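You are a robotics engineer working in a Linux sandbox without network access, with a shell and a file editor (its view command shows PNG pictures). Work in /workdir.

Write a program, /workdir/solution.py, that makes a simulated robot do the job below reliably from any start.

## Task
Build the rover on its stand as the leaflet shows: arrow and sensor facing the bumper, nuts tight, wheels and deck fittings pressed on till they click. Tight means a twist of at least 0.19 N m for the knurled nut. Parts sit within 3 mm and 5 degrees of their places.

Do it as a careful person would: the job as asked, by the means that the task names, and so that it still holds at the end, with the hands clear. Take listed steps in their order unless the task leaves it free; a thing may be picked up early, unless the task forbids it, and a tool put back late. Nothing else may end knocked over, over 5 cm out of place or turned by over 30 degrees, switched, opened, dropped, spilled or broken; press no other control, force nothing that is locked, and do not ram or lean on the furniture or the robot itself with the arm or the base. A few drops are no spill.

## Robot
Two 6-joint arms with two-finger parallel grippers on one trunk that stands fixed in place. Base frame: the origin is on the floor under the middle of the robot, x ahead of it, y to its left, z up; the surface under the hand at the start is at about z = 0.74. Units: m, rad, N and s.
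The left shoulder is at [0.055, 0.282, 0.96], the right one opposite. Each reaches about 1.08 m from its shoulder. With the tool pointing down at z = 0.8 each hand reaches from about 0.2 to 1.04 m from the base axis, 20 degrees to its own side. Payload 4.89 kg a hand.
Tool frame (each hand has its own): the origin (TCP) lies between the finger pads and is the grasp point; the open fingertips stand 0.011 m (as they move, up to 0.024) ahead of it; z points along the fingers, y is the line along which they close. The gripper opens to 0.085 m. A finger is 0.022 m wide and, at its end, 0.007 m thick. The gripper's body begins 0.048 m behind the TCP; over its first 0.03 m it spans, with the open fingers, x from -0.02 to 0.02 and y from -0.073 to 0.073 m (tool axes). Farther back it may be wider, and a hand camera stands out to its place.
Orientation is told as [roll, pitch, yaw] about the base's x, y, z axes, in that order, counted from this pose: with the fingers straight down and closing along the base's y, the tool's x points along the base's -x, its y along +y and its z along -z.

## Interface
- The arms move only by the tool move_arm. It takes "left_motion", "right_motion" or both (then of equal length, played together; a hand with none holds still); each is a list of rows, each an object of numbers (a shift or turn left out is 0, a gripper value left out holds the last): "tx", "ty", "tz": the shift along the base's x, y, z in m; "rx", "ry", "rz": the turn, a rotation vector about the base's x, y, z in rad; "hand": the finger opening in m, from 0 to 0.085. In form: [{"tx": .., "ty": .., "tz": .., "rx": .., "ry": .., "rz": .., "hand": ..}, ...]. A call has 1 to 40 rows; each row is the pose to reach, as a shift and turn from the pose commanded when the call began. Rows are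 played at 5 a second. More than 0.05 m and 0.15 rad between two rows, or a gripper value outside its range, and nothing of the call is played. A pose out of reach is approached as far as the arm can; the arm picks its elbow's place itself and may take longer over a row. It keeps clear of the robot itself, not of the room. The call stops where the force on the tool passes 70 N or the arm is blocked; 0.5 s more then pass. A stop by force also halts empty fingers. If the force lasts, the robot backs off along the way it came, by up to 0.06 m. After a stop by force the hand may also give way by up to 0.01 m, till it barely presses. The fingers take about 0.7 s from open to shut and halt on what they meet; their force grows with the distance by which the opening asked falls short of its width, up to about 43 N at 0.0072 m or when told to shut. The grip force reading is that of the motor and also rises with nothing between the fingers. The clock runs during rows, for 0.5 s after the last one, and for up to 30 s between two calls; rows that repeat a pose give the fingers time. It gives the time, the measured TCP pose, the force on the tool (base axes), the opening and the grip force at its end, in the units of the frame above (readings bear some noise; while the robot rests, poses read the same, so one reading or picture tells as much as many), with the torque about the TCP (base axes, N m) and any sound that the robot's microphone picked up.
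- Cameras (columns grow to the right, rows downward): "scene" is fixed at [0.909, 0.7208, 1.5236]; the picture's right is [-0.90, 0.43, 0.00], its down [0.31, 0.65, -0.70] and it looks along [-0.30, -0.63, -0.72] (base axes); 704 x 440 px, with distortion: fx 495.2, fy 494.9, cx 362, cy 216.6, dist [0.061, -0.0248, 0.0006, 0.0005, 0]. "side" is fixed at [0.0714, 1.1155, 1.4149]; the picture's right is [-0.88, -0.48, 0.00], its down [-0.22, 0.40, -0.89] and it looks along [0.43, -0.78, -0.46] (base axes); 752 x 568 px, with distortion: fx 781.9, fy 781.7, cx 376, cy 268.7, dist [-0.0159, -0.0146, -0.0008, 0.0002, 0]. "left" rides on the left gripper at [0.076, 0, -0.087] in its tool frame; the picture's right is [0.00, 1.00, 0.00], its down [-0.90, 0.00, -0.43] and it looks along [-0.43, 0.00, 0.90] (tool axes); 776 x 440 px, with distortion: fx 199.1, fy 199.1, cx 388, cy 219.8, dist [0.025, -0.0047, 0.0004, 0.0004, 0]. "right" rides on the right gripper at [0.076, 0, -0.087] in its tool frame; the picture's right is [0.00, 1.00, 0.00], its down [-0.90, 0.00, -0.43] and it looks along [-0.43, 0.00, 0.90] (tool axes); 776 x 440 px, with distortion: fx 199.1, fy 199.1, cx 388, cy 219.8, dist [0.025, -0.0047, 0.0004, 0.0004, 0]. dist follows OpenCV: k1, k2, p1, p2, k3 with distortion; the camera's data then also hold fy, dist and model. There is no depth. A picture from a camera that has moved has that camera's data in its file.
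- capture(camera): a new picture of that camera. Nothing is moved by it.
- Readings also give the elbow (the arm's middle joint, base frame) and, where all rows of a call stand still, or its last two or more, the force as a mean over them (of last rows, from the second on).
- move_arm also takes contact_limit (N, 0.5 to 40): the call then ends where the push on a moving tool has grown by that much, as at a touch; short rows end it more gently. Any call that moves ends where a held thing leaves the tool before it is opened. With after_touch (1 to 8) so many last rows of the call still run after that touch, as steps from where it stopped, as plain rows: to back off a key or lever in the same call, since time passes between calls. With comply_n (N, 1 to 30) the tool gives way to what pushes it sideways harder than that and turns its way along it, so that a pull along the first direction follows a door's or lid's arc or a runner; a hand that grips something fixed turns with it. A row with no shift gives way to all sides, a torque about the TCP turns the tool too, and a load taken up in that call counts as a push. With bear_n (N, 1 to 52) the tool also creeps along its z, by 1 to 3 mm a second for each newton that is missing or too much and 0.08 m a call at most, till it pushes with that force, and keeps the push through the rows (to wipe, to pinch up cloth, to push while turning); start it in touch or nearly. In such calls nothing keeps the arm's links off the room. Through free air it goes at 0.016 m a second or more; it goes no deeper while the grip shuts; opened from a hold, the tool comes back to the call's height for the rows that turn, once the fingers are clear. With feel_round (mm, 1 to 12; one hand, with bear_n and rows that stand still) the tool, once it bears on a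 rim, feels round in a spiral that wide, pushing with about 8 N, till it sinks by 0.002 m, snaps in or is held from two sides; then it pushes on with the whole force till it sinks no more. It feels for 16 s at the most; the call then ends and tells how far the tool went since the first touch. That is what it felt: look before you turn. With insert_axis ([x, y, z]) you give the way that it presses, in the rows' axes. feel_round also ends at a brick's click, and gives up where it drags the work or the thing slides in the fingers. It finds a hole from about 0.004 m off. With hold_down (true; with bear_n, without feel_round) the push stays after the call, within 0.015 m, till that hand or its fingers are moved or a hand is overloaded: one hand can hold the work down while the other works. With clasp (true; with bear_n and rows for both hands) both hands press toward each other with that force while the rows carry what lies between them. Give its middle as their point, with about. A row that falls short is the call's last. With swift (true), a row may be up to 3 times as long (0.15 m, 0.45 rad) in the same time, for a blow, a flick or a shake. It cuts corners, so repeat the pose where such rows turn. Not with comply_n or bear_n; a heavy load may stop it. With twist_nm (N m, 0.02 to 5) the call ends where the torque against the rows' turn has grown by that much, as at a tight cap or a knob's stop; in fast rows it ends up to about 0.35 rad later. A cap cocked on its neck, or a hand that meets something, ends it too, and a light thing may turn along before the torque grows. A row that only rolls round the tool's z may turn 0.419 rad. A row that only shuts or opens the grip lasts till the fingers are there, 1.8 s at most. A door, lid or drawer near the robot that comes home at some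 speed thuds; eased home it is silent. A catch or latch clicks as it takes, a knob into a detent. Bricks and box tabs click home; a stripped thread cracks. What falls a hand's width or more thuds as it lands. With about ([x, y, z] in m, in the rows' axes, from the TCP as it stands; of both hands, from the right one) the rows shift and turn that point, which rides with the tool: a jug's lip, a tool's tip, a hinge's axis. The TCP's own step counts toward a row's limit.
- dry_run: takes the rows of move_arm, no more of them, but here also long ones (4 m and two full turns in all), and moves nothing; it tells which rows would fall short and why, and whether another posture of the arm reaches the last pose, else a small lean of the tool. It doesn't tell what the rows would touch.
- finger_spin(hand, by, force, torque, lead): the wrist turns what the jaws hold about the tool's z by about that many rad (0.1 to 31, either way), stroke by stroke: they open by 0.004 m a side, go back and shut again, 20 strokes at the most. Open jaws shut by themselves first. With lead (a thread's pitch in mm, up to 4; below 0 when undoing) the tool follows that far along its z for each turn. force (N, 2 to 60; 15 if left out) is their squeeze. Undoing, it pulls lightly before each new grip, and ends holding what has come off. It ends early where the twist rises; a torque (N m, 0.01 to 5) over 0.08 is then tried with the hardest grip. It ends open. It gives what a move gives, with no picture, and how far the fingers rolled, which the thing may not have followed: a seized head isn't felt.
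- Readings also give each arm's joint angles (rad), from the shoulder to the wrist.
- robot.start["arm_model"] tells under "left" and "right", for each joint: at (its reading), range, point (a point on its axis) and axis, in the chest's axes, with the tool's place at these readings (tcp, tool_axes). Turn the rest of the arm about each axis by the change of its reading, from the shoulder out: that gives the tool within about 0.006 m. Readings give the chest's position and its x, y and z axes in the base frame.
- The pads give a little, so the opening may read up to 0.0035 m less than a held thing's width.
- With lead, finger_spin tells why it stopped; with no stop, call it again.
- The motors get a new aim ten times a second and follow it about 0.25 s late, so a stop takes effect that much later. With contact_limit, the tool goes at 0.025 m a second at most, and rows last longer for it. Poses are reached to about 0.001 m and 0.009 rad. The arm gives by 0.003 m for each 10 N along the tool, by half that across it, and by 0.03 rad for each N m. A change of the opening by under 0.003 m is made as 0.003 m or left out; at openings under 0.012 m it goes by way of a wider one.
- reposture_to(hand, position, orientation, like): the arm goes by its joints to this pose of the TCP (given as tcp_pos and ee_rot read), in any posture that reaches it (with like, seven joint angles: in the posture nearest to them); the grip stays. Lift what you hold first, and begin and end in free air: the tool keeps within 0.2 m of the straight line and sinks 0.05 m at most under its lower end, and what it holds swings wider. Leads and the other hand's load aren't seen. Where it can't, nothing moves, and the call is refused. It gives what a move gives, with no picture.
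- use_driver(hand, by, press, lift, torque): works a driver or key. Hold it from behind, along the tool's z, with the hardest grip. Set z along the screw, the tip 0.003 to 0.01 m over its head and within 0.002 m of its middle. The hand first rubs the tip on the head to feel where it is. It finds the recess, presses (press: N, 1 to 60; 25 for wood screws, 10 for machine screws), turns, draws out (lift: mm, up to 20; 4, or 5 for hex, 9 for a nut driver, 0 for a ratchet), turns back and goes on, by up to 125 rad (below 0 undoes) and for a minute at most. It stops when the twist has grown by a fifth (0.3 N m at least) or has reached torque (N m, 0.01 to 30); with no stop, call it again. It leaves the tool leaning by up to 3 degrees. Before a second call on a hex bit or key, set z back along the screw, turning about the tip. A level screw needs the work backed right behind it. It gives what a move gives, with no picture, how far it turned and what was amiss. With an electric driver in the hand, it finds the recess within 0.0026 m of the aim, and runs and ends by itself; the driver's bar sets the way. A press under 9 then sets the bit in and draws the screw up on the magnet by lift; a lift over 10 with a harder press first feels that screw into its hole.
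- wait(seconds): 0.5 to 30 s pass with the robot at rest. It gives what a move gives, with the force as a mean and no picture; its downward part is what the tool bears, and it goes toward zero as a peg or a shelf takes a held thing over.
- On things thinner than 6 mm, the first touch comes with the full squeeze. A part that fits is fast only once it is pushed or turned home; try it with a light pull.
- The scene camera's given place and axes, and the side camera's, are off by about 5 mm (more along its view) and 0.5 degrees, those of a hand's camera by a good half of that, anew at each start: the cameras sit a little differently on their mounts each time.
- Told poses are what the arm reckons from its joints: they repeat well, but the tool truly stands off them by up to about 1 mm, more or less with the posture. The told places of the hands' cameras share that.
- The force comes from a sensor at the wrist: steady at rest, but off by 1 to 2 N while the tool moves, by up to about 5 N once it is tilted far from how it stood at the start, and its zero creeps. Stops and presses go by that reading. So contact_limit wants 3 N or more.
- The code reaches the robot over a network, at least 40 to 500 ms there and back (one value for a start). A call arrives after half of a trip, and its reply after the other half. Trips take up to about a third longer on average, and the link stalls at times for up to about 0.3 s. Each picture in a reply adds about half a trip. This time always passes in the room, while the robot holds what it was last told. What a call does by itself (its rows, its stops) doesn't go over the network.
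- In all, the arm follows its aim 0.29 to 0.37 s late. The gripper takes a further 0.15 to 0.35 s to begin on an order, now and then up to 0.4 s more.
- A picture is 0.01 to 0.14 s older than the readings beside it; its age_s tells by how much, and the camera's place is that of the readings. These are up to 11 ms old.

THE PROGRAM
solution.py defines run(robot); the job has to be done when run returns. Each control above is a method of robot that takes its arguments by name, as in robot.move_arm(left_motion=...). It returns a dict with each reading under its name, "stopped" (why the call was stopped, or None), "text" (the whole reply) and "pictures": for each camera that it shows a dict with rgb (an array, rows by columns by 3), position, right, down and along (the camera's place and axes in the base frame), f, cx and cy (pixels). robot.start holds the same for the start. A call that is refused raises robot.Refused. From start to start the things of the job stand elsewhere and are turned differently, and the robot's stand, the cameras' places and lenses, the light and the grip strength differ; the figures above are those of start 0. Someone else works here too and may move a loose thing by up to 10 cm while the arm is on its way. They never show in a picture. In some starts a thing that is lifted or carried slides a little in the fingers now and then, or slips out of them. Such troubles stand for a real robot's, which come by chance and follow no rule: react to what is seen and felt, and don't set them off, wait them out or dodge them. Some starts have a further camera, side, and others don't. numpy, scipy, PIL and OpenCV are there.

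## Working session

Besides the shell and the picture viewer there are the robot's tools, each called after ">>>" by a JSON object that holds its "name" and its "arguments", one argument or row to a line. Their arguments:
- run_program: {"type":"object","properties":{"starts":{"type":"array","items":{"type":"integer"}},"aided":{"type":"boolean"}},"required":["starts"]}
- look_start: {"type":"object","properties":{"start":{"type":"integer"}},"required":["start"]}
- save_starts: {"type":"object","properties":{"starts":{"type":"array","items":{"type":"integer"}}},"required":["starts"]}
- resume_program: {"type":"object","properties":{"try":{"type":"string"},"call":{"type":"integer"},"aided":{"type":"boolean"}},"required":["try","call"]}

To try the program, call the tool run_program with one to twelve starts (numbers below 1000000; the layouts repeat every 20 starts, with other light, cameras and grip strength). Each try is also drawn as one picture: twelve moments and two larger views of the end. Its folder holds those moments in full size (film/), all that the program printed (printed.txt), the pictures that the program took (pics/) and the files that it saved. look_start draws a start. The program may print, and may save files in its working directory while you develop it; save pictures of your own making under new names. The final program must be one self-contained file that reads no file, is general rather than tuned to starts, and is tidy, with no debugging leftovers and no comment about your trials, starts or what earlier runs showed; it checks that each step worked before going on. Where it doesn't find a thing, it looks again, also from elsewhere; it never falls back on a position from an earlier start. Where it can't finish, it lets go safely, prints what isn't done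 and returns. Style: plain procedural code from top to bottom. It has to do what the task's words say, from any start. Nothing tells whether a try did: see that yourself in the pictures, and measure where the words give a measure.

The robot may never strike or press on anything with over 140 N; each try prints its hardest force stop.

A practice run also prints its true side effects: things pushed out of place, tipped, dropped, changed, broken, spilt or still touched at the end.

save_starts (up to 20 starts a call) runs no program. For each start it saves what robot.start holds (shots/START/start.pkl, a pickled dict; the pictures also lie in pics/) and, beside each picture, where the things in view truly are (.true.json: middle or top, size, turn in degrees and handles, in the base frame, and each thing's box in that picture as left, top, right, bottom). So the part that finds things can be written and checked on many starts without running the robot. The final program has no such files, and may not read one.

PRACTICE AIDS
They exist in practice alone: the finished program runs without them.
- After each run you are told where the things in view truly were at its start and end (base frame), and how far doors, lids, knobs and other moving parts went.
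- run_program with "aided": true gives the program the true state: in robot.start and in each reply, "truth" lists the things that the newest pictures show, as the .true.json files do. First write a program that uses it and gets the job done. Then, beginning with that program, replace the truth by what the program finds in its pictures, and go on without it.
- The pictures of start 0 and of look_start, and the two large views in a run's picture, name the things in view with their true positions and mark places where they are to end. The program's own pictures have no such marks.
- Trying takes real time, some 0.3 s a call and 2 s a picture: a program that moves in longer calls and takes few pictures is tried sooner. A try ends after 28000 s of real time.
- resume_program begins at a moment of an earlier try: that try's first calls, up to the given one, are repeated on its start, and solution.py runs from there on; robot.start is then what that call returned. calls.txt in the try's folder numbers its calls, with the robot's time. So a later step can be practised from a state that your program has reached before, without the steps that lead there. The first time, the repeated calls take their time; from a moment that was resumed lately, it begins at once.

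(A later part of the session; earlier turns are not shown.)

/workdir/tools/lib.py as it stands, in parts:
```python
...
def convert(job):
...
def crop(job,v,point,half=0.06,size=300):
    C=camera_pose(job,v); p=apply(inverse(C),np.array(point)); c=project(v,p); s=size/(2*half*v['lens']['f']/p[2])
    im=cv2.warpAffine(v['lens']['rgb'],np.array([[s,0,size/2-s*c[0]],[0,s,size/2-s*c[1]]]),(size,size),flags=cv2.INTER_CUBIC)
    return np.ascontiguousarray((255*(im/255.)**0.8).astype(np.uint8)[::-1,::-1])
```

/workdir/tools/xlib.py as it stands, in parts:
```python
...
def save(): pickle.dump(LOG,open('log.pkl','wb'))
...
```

View /workdir/tmp/wheel400.png

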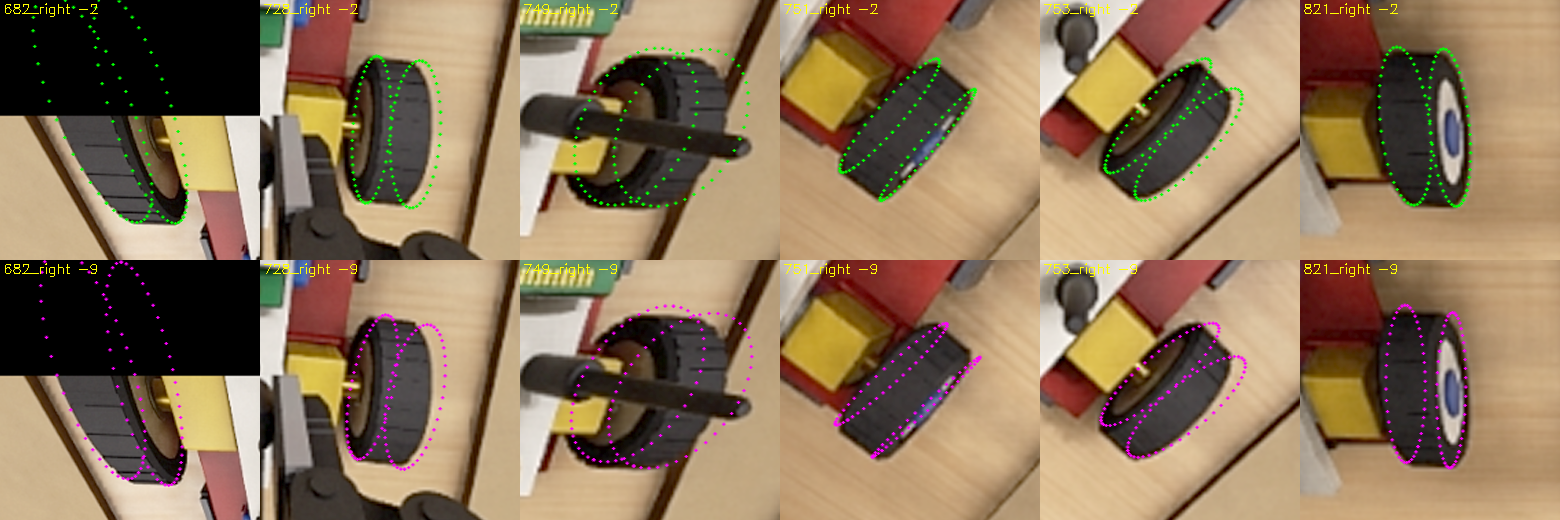

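>>> {"name": "run_program", "arguments": {
  "starts": [422,424,429,432,433,434,436,439]
}}

```text
start 422: the program ran to its end; ended at 2171 s after 936 calls; force stops 0; side effects: none; picture: runs/029_start422/film.png
truly, at the start (base frame, m): gear motor middle [0.675, 0.29, 0.762], turned -88.0 degrees; gear motor middle [0.76, 0.295, 0.762], turned -88.0 degrees; gear motor middle [0.67, -0.041, 0.762], turned -89.0 degrees; gear motor middle [0.755, -0.041, 0.762], turned -89.0 degrees; battery pack middle [0.642, 0.482, 0.761], turned 21.0 degrees; top deck middle [0.832, 0.348, 0.762], turned 3.0 degrees; rover wheel middle [0.668, 0.388, 0.777], turned -177.0 degrees; rover wheel middle [0.753, 0.393, 0.777], turned -177.0 degrees; rover wheel middle [0.669, -0.14, 0.777], turned 0.0 degrees; rover wheel middle [0.756, -0.14, 0.777], turned 180.0 degrees; knurled nut middle [0.623, -0.2, 0.756], turned -34.0 degrees; knurled nut middle [0.653, -0.272, 0.756], turned -8.0 degrees; controller board middle [0.851, 0.026, 0.757], turned 76.0 degrees; range sensor middle [0.901, -0.118, 0.753], turned -22.0 degrees; stub antenna middle [0.838, -0.19, 0.794], turned -90.0 degrees; signal beacon middle [0.793, -0.221, 0.758], turned 161.0 degrees
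truly, at the end (base frame, m): gear motor middle [0.647, 0.178, 0.779], turned 96.0 degrees; gear motor middle [0.754, 0.178, 0.779], turned 96.0 degrees; gear motor middle [0.752, 0.102, 0.779], turned 82.0 degrees; gear motor middle [0.647, 0.103, 0.779], turned 82.0 degrees; battery pack middle [0.7, 0.141, 0.778], turned 89.0 degrees; top deck middle [0.701, 0.14, 0.796], turned -90.0 degrees; rover wheel middle [0.647, 0.21, 0.779], turned 179.0 degrees; rover wheel middle [0.754, 0.209, 0.779], turned 179.0 degrees; rover wheel middle [0.646, 0.071, 0.779], turned -1.0 degrees; rover wheel middle [0.752, 0.07, 0.779], turned 179.0 degrees; knurled nut middle [0.622, 0.141, 0.808], turned -64.0 degrees; knurled nut middle [0.778, 0.14, 0.808], turned 10.0 degrees; controller board middle [0.703, 0.141, 0.807], turned -90.0 degrees; range sensor middle [0.658, 0.141, 0.83], turned -90.0 degrees; stub antenna middle [0.745, 0.157, 0.837], turned -98.0 degrees; signal beacon middle [0.745, 0.125, 0.811], turned -83.0 degrees
The motor has slipped out of the right hand.
The deck has slipped out of the left hand.
The nut has slipped out of the right hand.
The rover is built.

start 424: the program ran to its end; ended at 1756 s after 766 calls; force stops 0; side effects: none; picture: runs/029_start424/film.png
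truly, at the start (base frame, m): gear motor middle [0.602, 0.163, 0.762], turned -98.0 degrees; gear motor middle [0.686, 0.153, 0.762], turned -98.0 degrees; gear motor middle [0.618, -0.186, 0.762], turned -88.0 degrees; gear motor middle [0.703, -0.184, 0.762], turned -88.0 degrees; battery pack middle [0.592, 0.336, 0.761], turned -49.0 degrees; top deck middle [0.766, 0.193, 0.762], turned -6.0 degrees; rover wheel middle [0.612, 0.261, 0.777], turned 173.0 degrees; rover wheel middle [0.696, 0.252, 0.777], turned 173.0 degrees; rover wheel middle [0.619, -0.285, 0.777], turned 1.0 degrees; rover wheel middle [0.706, -0.283, 0.777], turned -179.0 degrees; knurled nut middle [0.577, -0.335, 0.756], turned 59.0 degrees; knurled nut middle [0.684, -0.424, 0.756], turned 173.0 degrees; controller board middle [0.684, -0.352, 0.762], turned 126.0 degrees; range sensor middle [0.827, -0.354, 0.76], turned 109.0 degrees; stub antenna middle [0.789, -0.331, 0.794], turned -89.0 degrees; signal beacon middle [0.845, -0.405, 0.753], turned 22.0 degrees
truly, at the end (base frame, m): gear motor middle [0.597, 0.028, 0.779], turned 95.0 degrees; gear motor middle [0.704, 0.028, 0.779], turned 95.0 degrees; gear motor middle [0.597, -0.047, 0.779], turned 83.0 degrees; gear motor middle [0.704, -0.047, 0.779], turned 83.0 degrees; battery pack middle [0.65, -0.009, 0.778], turned -90.0 degrees; top deck middle [0.65, -0.01, 0.796], turned -90.0 degrees; rover wheel middle [0.597, 0.06, 0.779], turned 180.0 degrees; rover wheel middle [0.704, 0.06, 0.779], turned 180.0 degrees; rover wheel middle [0.597, -0.079, 0.779], turned 0.0 degrees; rover wheel middle [0.704, -0.079, 0.779], turned -180.0 degrees; knurled nut middle [0.572, -0.009, 0.808], turned 14.0 degrees; knurled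 nut middle [0.728, -0.01, 0.808], turned 147.0 degrees; controller board middle [0.652, -0.009, 0.807], turned -90.0 degrees; range sensor middle [0.608, -0.01, 0.83], turned -90.0 degrees; stub antenna middle [0.694, 0.007, 0.837], turned -98.0 degrees; signal beacon middle [0.694, -0.025, 0.811], turned -80.0 degrees
The rover is built.

start 429: the program ran to its end; ended at 1945 s after 772 calls; force stops 0; side effects: none; picture: runs/029_start429/film.png
truly, at the start (base frame, m): gear motor middle [0.712, 0.103, 0.762], turned -89.0 degrees; gear motor middle [0.797, 0.104, 0.762], turned -89.0 degrees; gear motor middle [0.72, -0.241, 0.762], turned -90.0 degrees; gear motor middle [0.805, -0.241, 0.762], turned -90.0 degrees; battery pack middle [0.856, 0.289, 0.761], turned 18.0 degrees; top deck middle [0.871, 0.154, 0.762], turned 1.0 degrees; rover wheel middle [0.709, 0.201, 0.777], turned -179.0 degrees; rover wheel middle [0.794, 0.203, 0.777], turned -179.0 degrees; rover wheel middle [0.719, -0.34, 0.777], turned 0.0 degrees; rover wheel middle [0.804, -0.34, 0.777], turned 0.0 degrees; knurled nut middle [0.669, -0.493, 0.749], turned -174.0 degrees; knurled nut middle [0.874, -0.482, 0.756], turned -66.0 degrees; controller board middle [0.872, -0.175, 0.758], turned 138.0 degrees; range sensor middle [0.886, -0.323, 0.787], turned -90.0 degrees; stub antenna middle [0.888, -0.39, 0.794], turned -90.0 degrees; signal beacon middle [0.847, -0.408, 0.758], turned 49.0 degrees
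truly, at the end (base frame, m): gear motor middle [0.697, -0.022, 0.779], turned 96.0 degrees; gear motor middle [0.803, -0.022, 0.779], turned 96.0 degrees; gear motor middle [0.697, -0.097, 0.779], turned 84.0 degrees; gear motor middle [0.803, -0.097, 0.779], turned 85.0 degrees; battery pack middle [0.75, -0.059, 0.778], turned 90.0 degrees; top deck middle [0.751, -0.059, 0.796], turned -90.0 degrees; rover wheel middle [0.697, 0.01, 0.779], turned 180.0 degrees; rover wheel middle [0.803, 0.01, 0.779], turned 180.0 degrees; rover wheel middle [0.698, -0.129, 0.779], turned 1.0 degrees; rover wheel middle [0.804, -0.129, 0.779], turned -179.0 degrees; knurled nut middle [0.672, -0.06, 0.808], turned 98.0 degrees; knurled nut middle [0.828, -0.059, 0.808], turned 7.0 degrees; controller board middle [0.753, -0.059, 0.807], turned -90.0 degrees; range sensor middle [0.708, -0.059, 0.83], turned -90.0 degrees; stub antenna middle [0.795, -0.042, 0.837], turned -81.0 degrees; signal beacon middle [0.795, -0.074, 0.811], turned -130.0 degrees
The rover is built.

start 432: the program ran to its end; ended at 1837 s after 811 calls; force stops 0; side effects: none; picture: runs/029_start432/film.png
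truly, at the start (base frame, m): gear motor middle [0.564, 0.221, 0.762], turned -95.0 degrees; gear motor middle [0.649, 0.215, 0.762], turned -95.0 degrees; gear motor middle [0.62, -0.141, 0.762], turned -90.0 degrees; gear motor middle [0.705, -0.141, 0.762], turned -90.0 degrees; battery pack middle [0.645, 0.372, 0.761], turned 171.0 degrees; top deck middle [0.728, 0.258, 0.762], turned -4.0 degrees; rover wheel middle [0.571, 0.319, 0.777], turned 176.0 degrees; rover wheel middle [0.656, 0.313, 0.777], turned 176.0 degrees; rover wheel middle [0.619, -0.24, 0.777], turned 0.0 degrees; rover wheel middle [0.706, -0.24, 0.777], turned 180.0 degrees; knurled nut middle [0.845, -0.368, 0.752], turned 85.0 degrees; knurled nut middle [0.677, -0.311, 0.756], turned -91.0 degrees; controller board middle [0.788, -0.135, 0.764], turned -90.0 degrees; range sensor middle [0.821, -0.283, 0.762], turned 56.0 degrees; stub antenna middle [0.788, -0.29, 0.794], turned -90.0 degrees; signal beacon middle [0.655, -0.378, 0.758], turned 92.0 degrees
truly, at the end (base frame, m): gear motor middle [0.598, 0.079, 0.779], turned 95.0 degrees; gear motor middle [0.704, 0.078, 0.779], turned 95.0 degrees; gear motor middle [0.596, 0.003, 0.779], turned 82.0 degrees; gear motor middle [0.702, 0.002, 0.779], turned 82.0 degrees; battery pack middle [0.65, 0.041, 0.778], turned 90.0 degrees; top deck middle [0.65, 0.041, 0.796], turned -91.0 degrees; rover wheel middle [0.598, 0.111, 0.779], turned 179.0 degrees; rover wheel middle [0.704, 0.11, 0.779], turned 179.0 degrees; rover wheel middle [0.596, -0.028, 0.779], turned -1.0 degrees; rover wheel middle [0.702, -0.03, 0.779], turned 179.0 degrees; knurled nut middle [0.728, 0.04, 0.808], turned 52.0 degrees; knurled nut middle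 [0.572, 0.042, 0.808], turned -139.0 degrees; controller board middle [0.651, 0.041, 0.807], turned -90.0 degrees; range sensor middle [0.607, 0.041, 0.83], turned -91.0 degrees; stub antenna middle [0.694, 0.057, 0.837], turned -88.0 degrees; signal beacon middle [0.693, 0.025, 0.811], turned -74.0 degrees
The rover is built.

start 433: the program ran to its end; ended at 2192 s after 864 calls; force stops 0; side effects: none; picture: runs/029_start433/film.png
truly, at the start (base frame, m): gear motor middle [0.706, 0.259, 0.762], turned -88.0 degrees; gear motor middle [0.791, 0.264, 0.762], turned -88.0 degrees; gear motor middle [0.72, -0.091, 0.762], turned -89.0 degrees; gear motor middle [0.805, -0.091, 0.762], turned -89.0 degrees; battery pack middle [0.701, 0.436, 0.761], turned -45.0 degrees; top deck middle [0.863, 0.317, 0.762], turned 3.0 degrees; rover wheel middle [0.699, 0.357, 0.777], turned -177.0 degrees; rover wheel middle [0.784, 0.362, 0.777], turned -177.0 degrees; rover wheel middle [0.719, -0.19, 0.777], turned 0.0 degrees; rover wheel middle [0.806, -0.19, 0.777], turned 180.0 degrees; knurled nut middle [0.713, -0.322, 0.756], turned -76.0 degrees; knurled nut middle [0.784, -0.24, 0.756], turned -145.0 degrees; controller board middle [0.946, -0.255, 0.757], turned -20.0 degrees; range sensor middle [0.671, -0.253, 0.758], turned -159.0 degrees; stub antenna middle [0.888, -0.24, 0.794], turned -90.0 degrees; signal beacon middle [0.911, -0.351, 0.749], turned -67.0 degrees
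truly, at the end (base frame, m): gear motor middle [0.696, 0.128, 0.779], turned 96.0 degrees; gear motor middle [0.802, 0.129, 0.779], turned 96.0 degrees; gear motor middle [0.697, 0.053, 0.779], turned 82.0 degrees; gear motor middle [0.803, 0.053, 0.779], turned 83.0 degrees; battery pack middle [0.75, 0.091, 0.778], turned -89.0 degrees; top deck middle [0.75, 0.091, 0.796], turned -90.0 degrees; rover wheel middle [0.696, 0.16, 0.779], turned 180.0 degrees; rover wheel middle [0.802, 0.16, 0.779], turned 178.0 degrees; rover wheel middle [0.696, 0.021, 0.779], turned 0.0 degrees; rover wheel middle [0.803, 0.021, 0.779], turned 180.0 degrees; knurled nut middle [0.828, 0.091, 0.808], turned -120.0 degrees; knurled nut middle [0.672, 0.091, 0.808], turned 137.0 degrees; controller board middle [0.752, 0.091, 0.807], turned -90.0 degrees; range sensor middle [0.708, 0.091, 0.83], turned -90.0 degrees; stub antenna middle [0.794, 0.108, 0.837], turned -87.0 degrees; signal beacon middle [0.794, 0.076, 0.811], turned 24.0 degrees
The rover is built.

start 434: the program ran to its end; ended at 1970 s after 842 calls; force stops 0; side effects: none; picture: runs/029_start434/film.png
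truly, at the start (base frame, m): gear motor middle [0.6, 0.297, 0.762], turned -96.0 degrees; gear motor middle [0.684, 0.29, 0.762], turned -96.0 degrees; gear motor middle [0.62, -0.041, 0.762], turned -90.0 degrees; gear motor middle [0.705, -0.041, 0.762], turned -90.0 degrees; battery pack middle [0.567, 0.446, 0.761], turned -19.0 degrees; top deck middle [0.763, 0.333, 0.762], turned -4.0 degrees; rover wheel middle [0.606, 0.395, 0.777], turned 175.0 degrees; rover wheel middle [0.691, 0.389, 0.777], turned 175.0 degrees; rover wheel middle [0.621, -0.14, 0.777], turned 180.0 degrees; rover wheel middle [0.706, -0.14, 0.777], turned 180.0 degrees; knurled nut middle [0.579, -0.294, 0.75], turned -112.0 degrees; knurled nut middle [0.657, -0.297, 0.752], turned 1.0 degrees; controller board middle [0.788, -0.035, 0.764], turned -90.0 degrees; range sensor middle [0.704, -0.281, 0.755], turned 31.0 degrees; stub antenna middle [0.788, -0.19, 0.794], turned -90.0 degrees; signal beacon middle [0.643, -0.188, 0.758], turned 165.0 degrees
truly, at the end (base frame, m): gear motor middle [0.598, 0.179, 0.779], turned 95.0 degrees; gear motor middle [0.704, 0.177, 0.779], turned 95.0 degrees; gear motor middle [0.597, 0.103, 0.779], turned 83.0 degrees; gear motor middle [0.703, 0.102, 0.779], turned 83.0 degrees; battery pack middle [0.65, 0.14, 0.778], turned -91.0 degrees; top deck middle [0.65, 0.14, 0.796], turned -91.0 degrees; rover wheel middle [0.598, 0.21, 0.779], turned 179.0 degrees; rover wheel middle [0.704, 0.209, 0.779], turned 179.0 degrees; rover wheel middle [0.596, 0.071, 0.779], turned 179.0 degrees; rover wheel middle [0.703, 0.07, 0.779], turned 179.0 degrees; knurled nut middle [0.572, 0.141, 0.808], turned -33.0 degrees; knurled nut middle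 [0.728, 0.139, 0.808], turned 169.0 degrees; controller board middle [0.652, 0.14, 0.807], turned -91.0 degrees; range sensor middle [0.608, 0.141, 0.83], turned -91.0 degrees; stub antenna middle [0.695, 0.156, 0.837], turned -116.0 degrees; signal beacon middle [0.694, 0.124, 0.811], turned -65.0 degrees
The rover is built.

start 436: the program ran to its end; ended at 1813 s after 791 calls; force stops 0; side effects: none; picture: runs/029_start436/film.png
truly, at the start (base frame, m): gear motor middle [0.648, 0.212, 0.762], turned -97.0 degrees; gear motor middle [0.733, 0.202, 0.762], turned -97.0 degrees; gear motor middle [0.67, -0.141, 0.762], turned -90.0 degrees; gear motor middle [0.755, -0.141, 0.762], turned -90.0 degrees; battery pack middle [0.793, 0.385, 0.761], turned -60.0 degrees; top deck middle [0.813, 0.241, 0.762], turned -7.0 degrees; rover wheel middle [0.66, 0.311, 0.777], turned 173.0 degrees; rover wheel middle [0.744, 0.3, 0.777], turned 173.0 degrees; rover wheel middle [0.669, -0.24, 0.777], turned 0.0 degrees; rover wheel middle [0.756, -0.24, 0.777], turned 180.0 degrees; knurled nut middle [0.713, -0.307, 0.756], turned -106.0 degrees; knurled nut middle [0.791, -0.294, 0.756], turned 11.0 degrees; controller board middle [0.838, -0.135, 0.764], turned -90.0 degrees; range sensor middle [0.607, -0.109, 0.755], turned 78.0 degrees; stub antenna middle [0.838, -0.29, 0.794], turned -90.0 degrees; signal beacon middle [0.792, -0.141, 0.758], turned 79.0 degrees
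truly, at the end (base frame, m): gear motor middle [0.648, 0.079, 0.779], turned 95.0 degrees; gear motor middle [0.754, 0.078, 0.779], turned 95.0 degrees; gear motor middle [0.647, 0.003, 0.779], turned 84.0 degrees; gear motor middle [0.753, 0.002, 0.779], turned 84.0 degrees; battery pack middle [0.7, 0.04, 0.778], turned -90.0 degrees; top deck middle [0.701, 0.04, 0.796], turned -90.0 degrees; rover wheel middle [0.648, 0.111, 0.779], turned 178.0 degrees; rover wheel middle [0.754, 0.11, 0.779], turned 179.0 degrees; rover wheel middle [0.647, -0.029, 0.779], turned 0.0 degrees; rover wheel middle [0.753, -0.03, 0.779], turned 180.0 degrees; knurled nut middle [0.622, 0.041, 0.808], turned -136.0 degrees; knurled nut middle [0.778, 0.04, 0.808], turned 3.0 degrees; controller board middle [0.702, 0.04, 0.807], turned -90.0 degrees; range sensor middle [0.658, 0.04, 0.83], turned -90.0 degrees; stub antenna middle [0.745, 0.057, 0.837], turned -93.0 degrees; signal beacon middle [0.745, 0.025, 0.811], turned -88.0 degrees
The rover is built.

start 439: the program ran to its end; ended at 1924 s after 872 calls; force stops 0; side effects: none; picture: runs/029_start439/film.png
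truly, at the start (base frame, m): gear motor middle [0.658, 0.153, 0.762], turned -95.0 degrees; gear motor middle [0.743, 0.146, 0.762], turned -95.0 degrees; gear motor middle [0.67, -0.191, 0.762], turned -90.0 degrees; gear motor middle [0.755, -0.191, 0.762], turned -90.0 degrees; battery pack middle [0.731, 0.353, 0.761], turned -141.0 degrees; top deck middle [0.822, 0.189, 0.762], turned -5.0 degrees; rover wheel middle [0.666, 0.252, 0.777], turned 175.0 degrees; rover wheel middle [0.75, 0.245, 0.777], turned 175.0 degrees; rover wheel middle [0.669, -0.29, 0.777], turned 0.0 degrees; rover wheel middle [0.756, -0.29, 0.777], turned 180.0 degrees; knurled nut middle [0.612, -0.16, 0.749], turned -157.0 degrees; knurled nut middle [0.624, -0.413, 0.756], turned -51.0 degrees; controller board middle [0.855, -0.127, 0.757], turned -20.0 degrees; range sensor middle [0.836, -0.273, 0.787], turned -90.0 degrees; stub antenna middle [0.838, -0.34, 0.794], turned -90.0 degrees; signal beacon middle [0.773, -0.33, 0.758], turned 158.0 degrees
truly, at the end (base frame, m): gear motor middle [0.647, 0.028, 0.779], turned 96.0 degrees; gear motor middle [0.753, 0.029, 0.779], turned 97.0 degrees; gear motor middle [0.647, -0.047, 0.779], turned 83.0 degrees; gear motor middle [0.753, -0.047, 0.779], turned 83.0 degrees; battery pack middle [0.7, -0.009, 0.778], turned -90.0 degrees; top deck middle [0.7, -0.009, 0.796], turned -90.0 degrees; rover wheel middle [0.647, 0.06, 0.779], turned -180.0 degrees; rover wheel middle [0.753, 0.061, 0.779], turned -180.0 degrees; rover wheel middle [0.647, -0.079, 0.779], turned 1.0 degrees; rover wheel middle [0.753, -0.079, 0.779], turned -180.0 degrees; knurled nut middle [0.622, -0.01, 0.808], turned 159.0 degrees; knurled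 nut middle [0.778, -0.009, 0.808], turned -84.0 degrees; controller board middle [0.702, -0.009, 0.807], turned -89.0 degrees; range sensor middle [0.658, -0.009, 0.83], turned -89.0 degrees; stub antenna middle [0.744, 0.008, 0.837], turned -97.0 degrees; signal beacon middle [0.744, -0.024, 0.811], turned -67.0 degrees
The motor has slipped out of the left hand.
The deck has slipped out of the left hand.
The beacon has slipped out of the right hand.
The rover is built.
```

```bash
cd /workdir; cmp solution.py tmp/final_v1.py && cmp solution.py runs/029_start439/solution.py && cmp solution.py runs/028_start400/solution.py && echo same; grep -h . runs/02[89]_start*/printed.txt | sort | uniq -c; grep -l slipped runs/02[89]_start*/printed.txt; grep -n -E "open\(|pickle|truth|imwrite" solution.py; python3 -c "
from PIL import Image, ImageDraw
import glob
rs=sorted(glob.glob('runs/029_start*'))
out=Image.new('RGB',(388*4,330*2))
for i,r in enumerate(rs):
    f=sorted(glob.glob(r+'/pics/*.png'),key=lambda f:int(f.split('/')[-1].split('_')[0]))[-1]
    im=Image.open(f).convert('RGB').crop((129,0,647,440)).resize((388,330))
    ImageDraw.Draw(im).text((4,4),r[-3:],fill=(255,255,0)); out.paste(im,((i%4)*388,(i//4)*330))
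out.save('tmp/ends029.png')
"
```

```text
same
      1 The beacon has slipped out of the right hand.
      3 The deck has slipped out of the left hand.
      2 The motor has slipped out of the left hand.
      1 The motor has slipped out of the right hand.
      1 The nut has slipped out of the right hand.
     20 The rover is built.
      2 The sensor has slipped out of the right hand.
runs/028_start406/printed.txt
runs/028_start411/printed.txt
runs/028_start417/printed.txt
runs/029_start422/printed.txt
runs/029_start439/printed.txt
```

View /workdir/tmp/ends029.png

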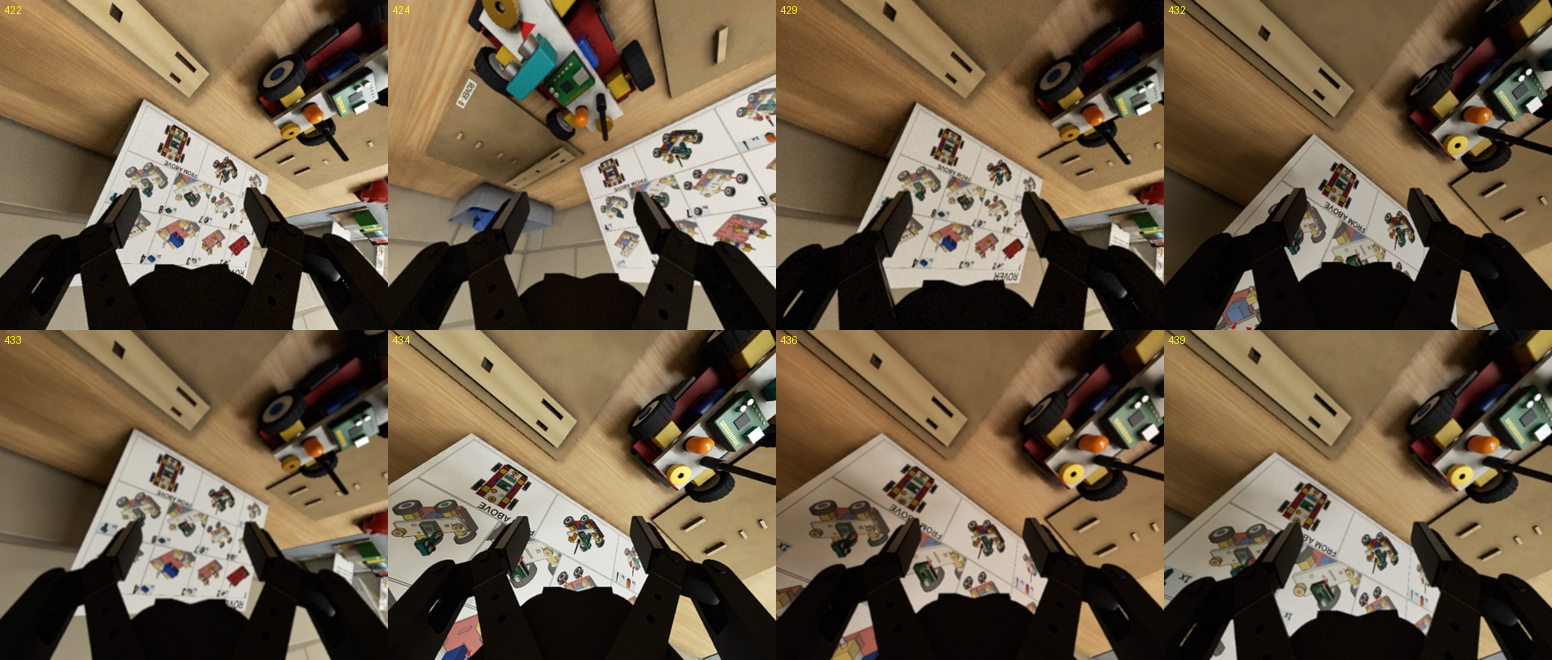

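View /workdir/runs/029_start422/film.png

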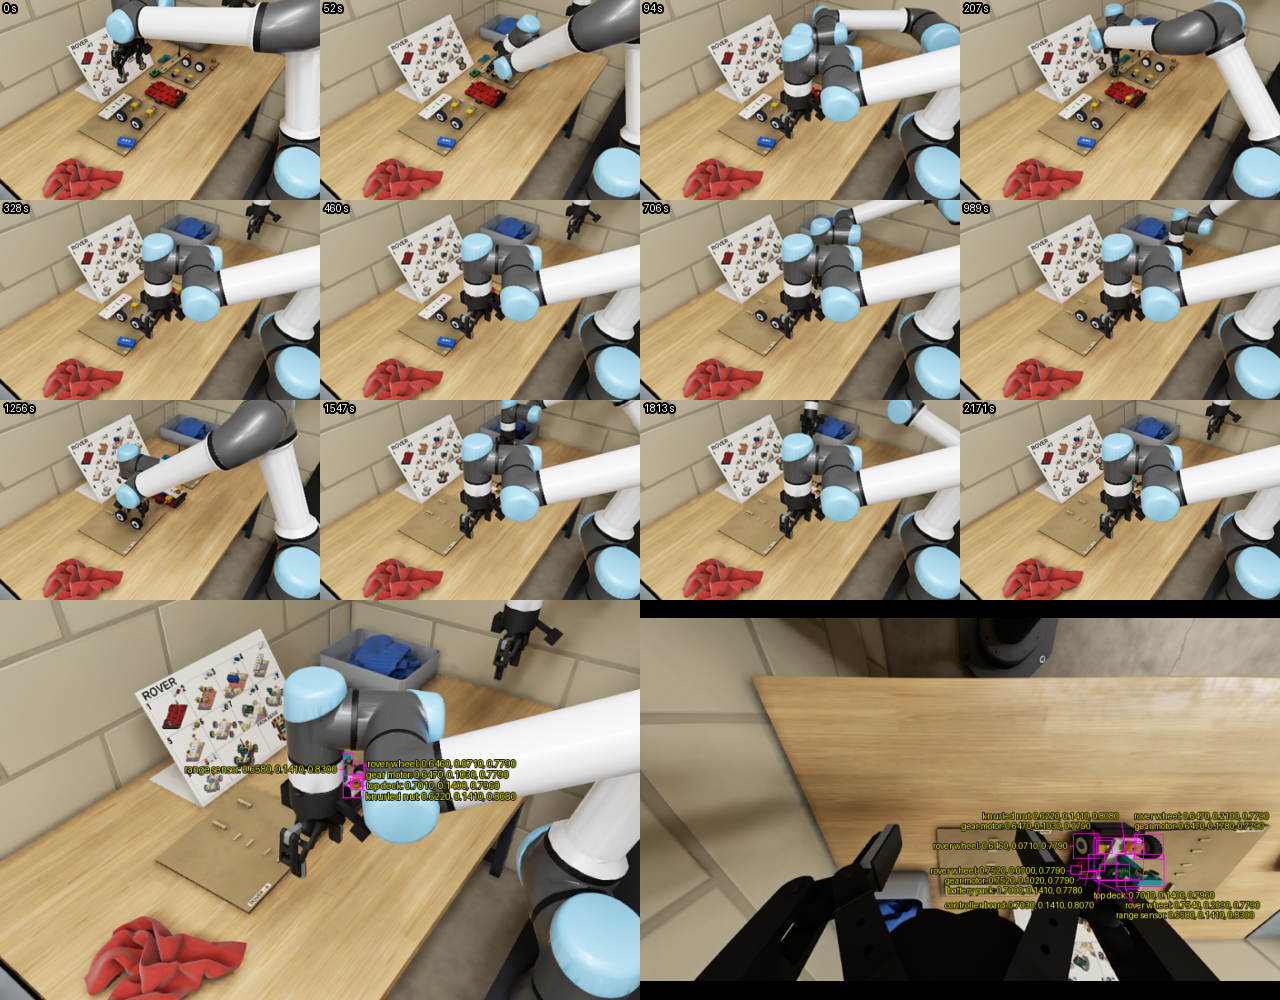

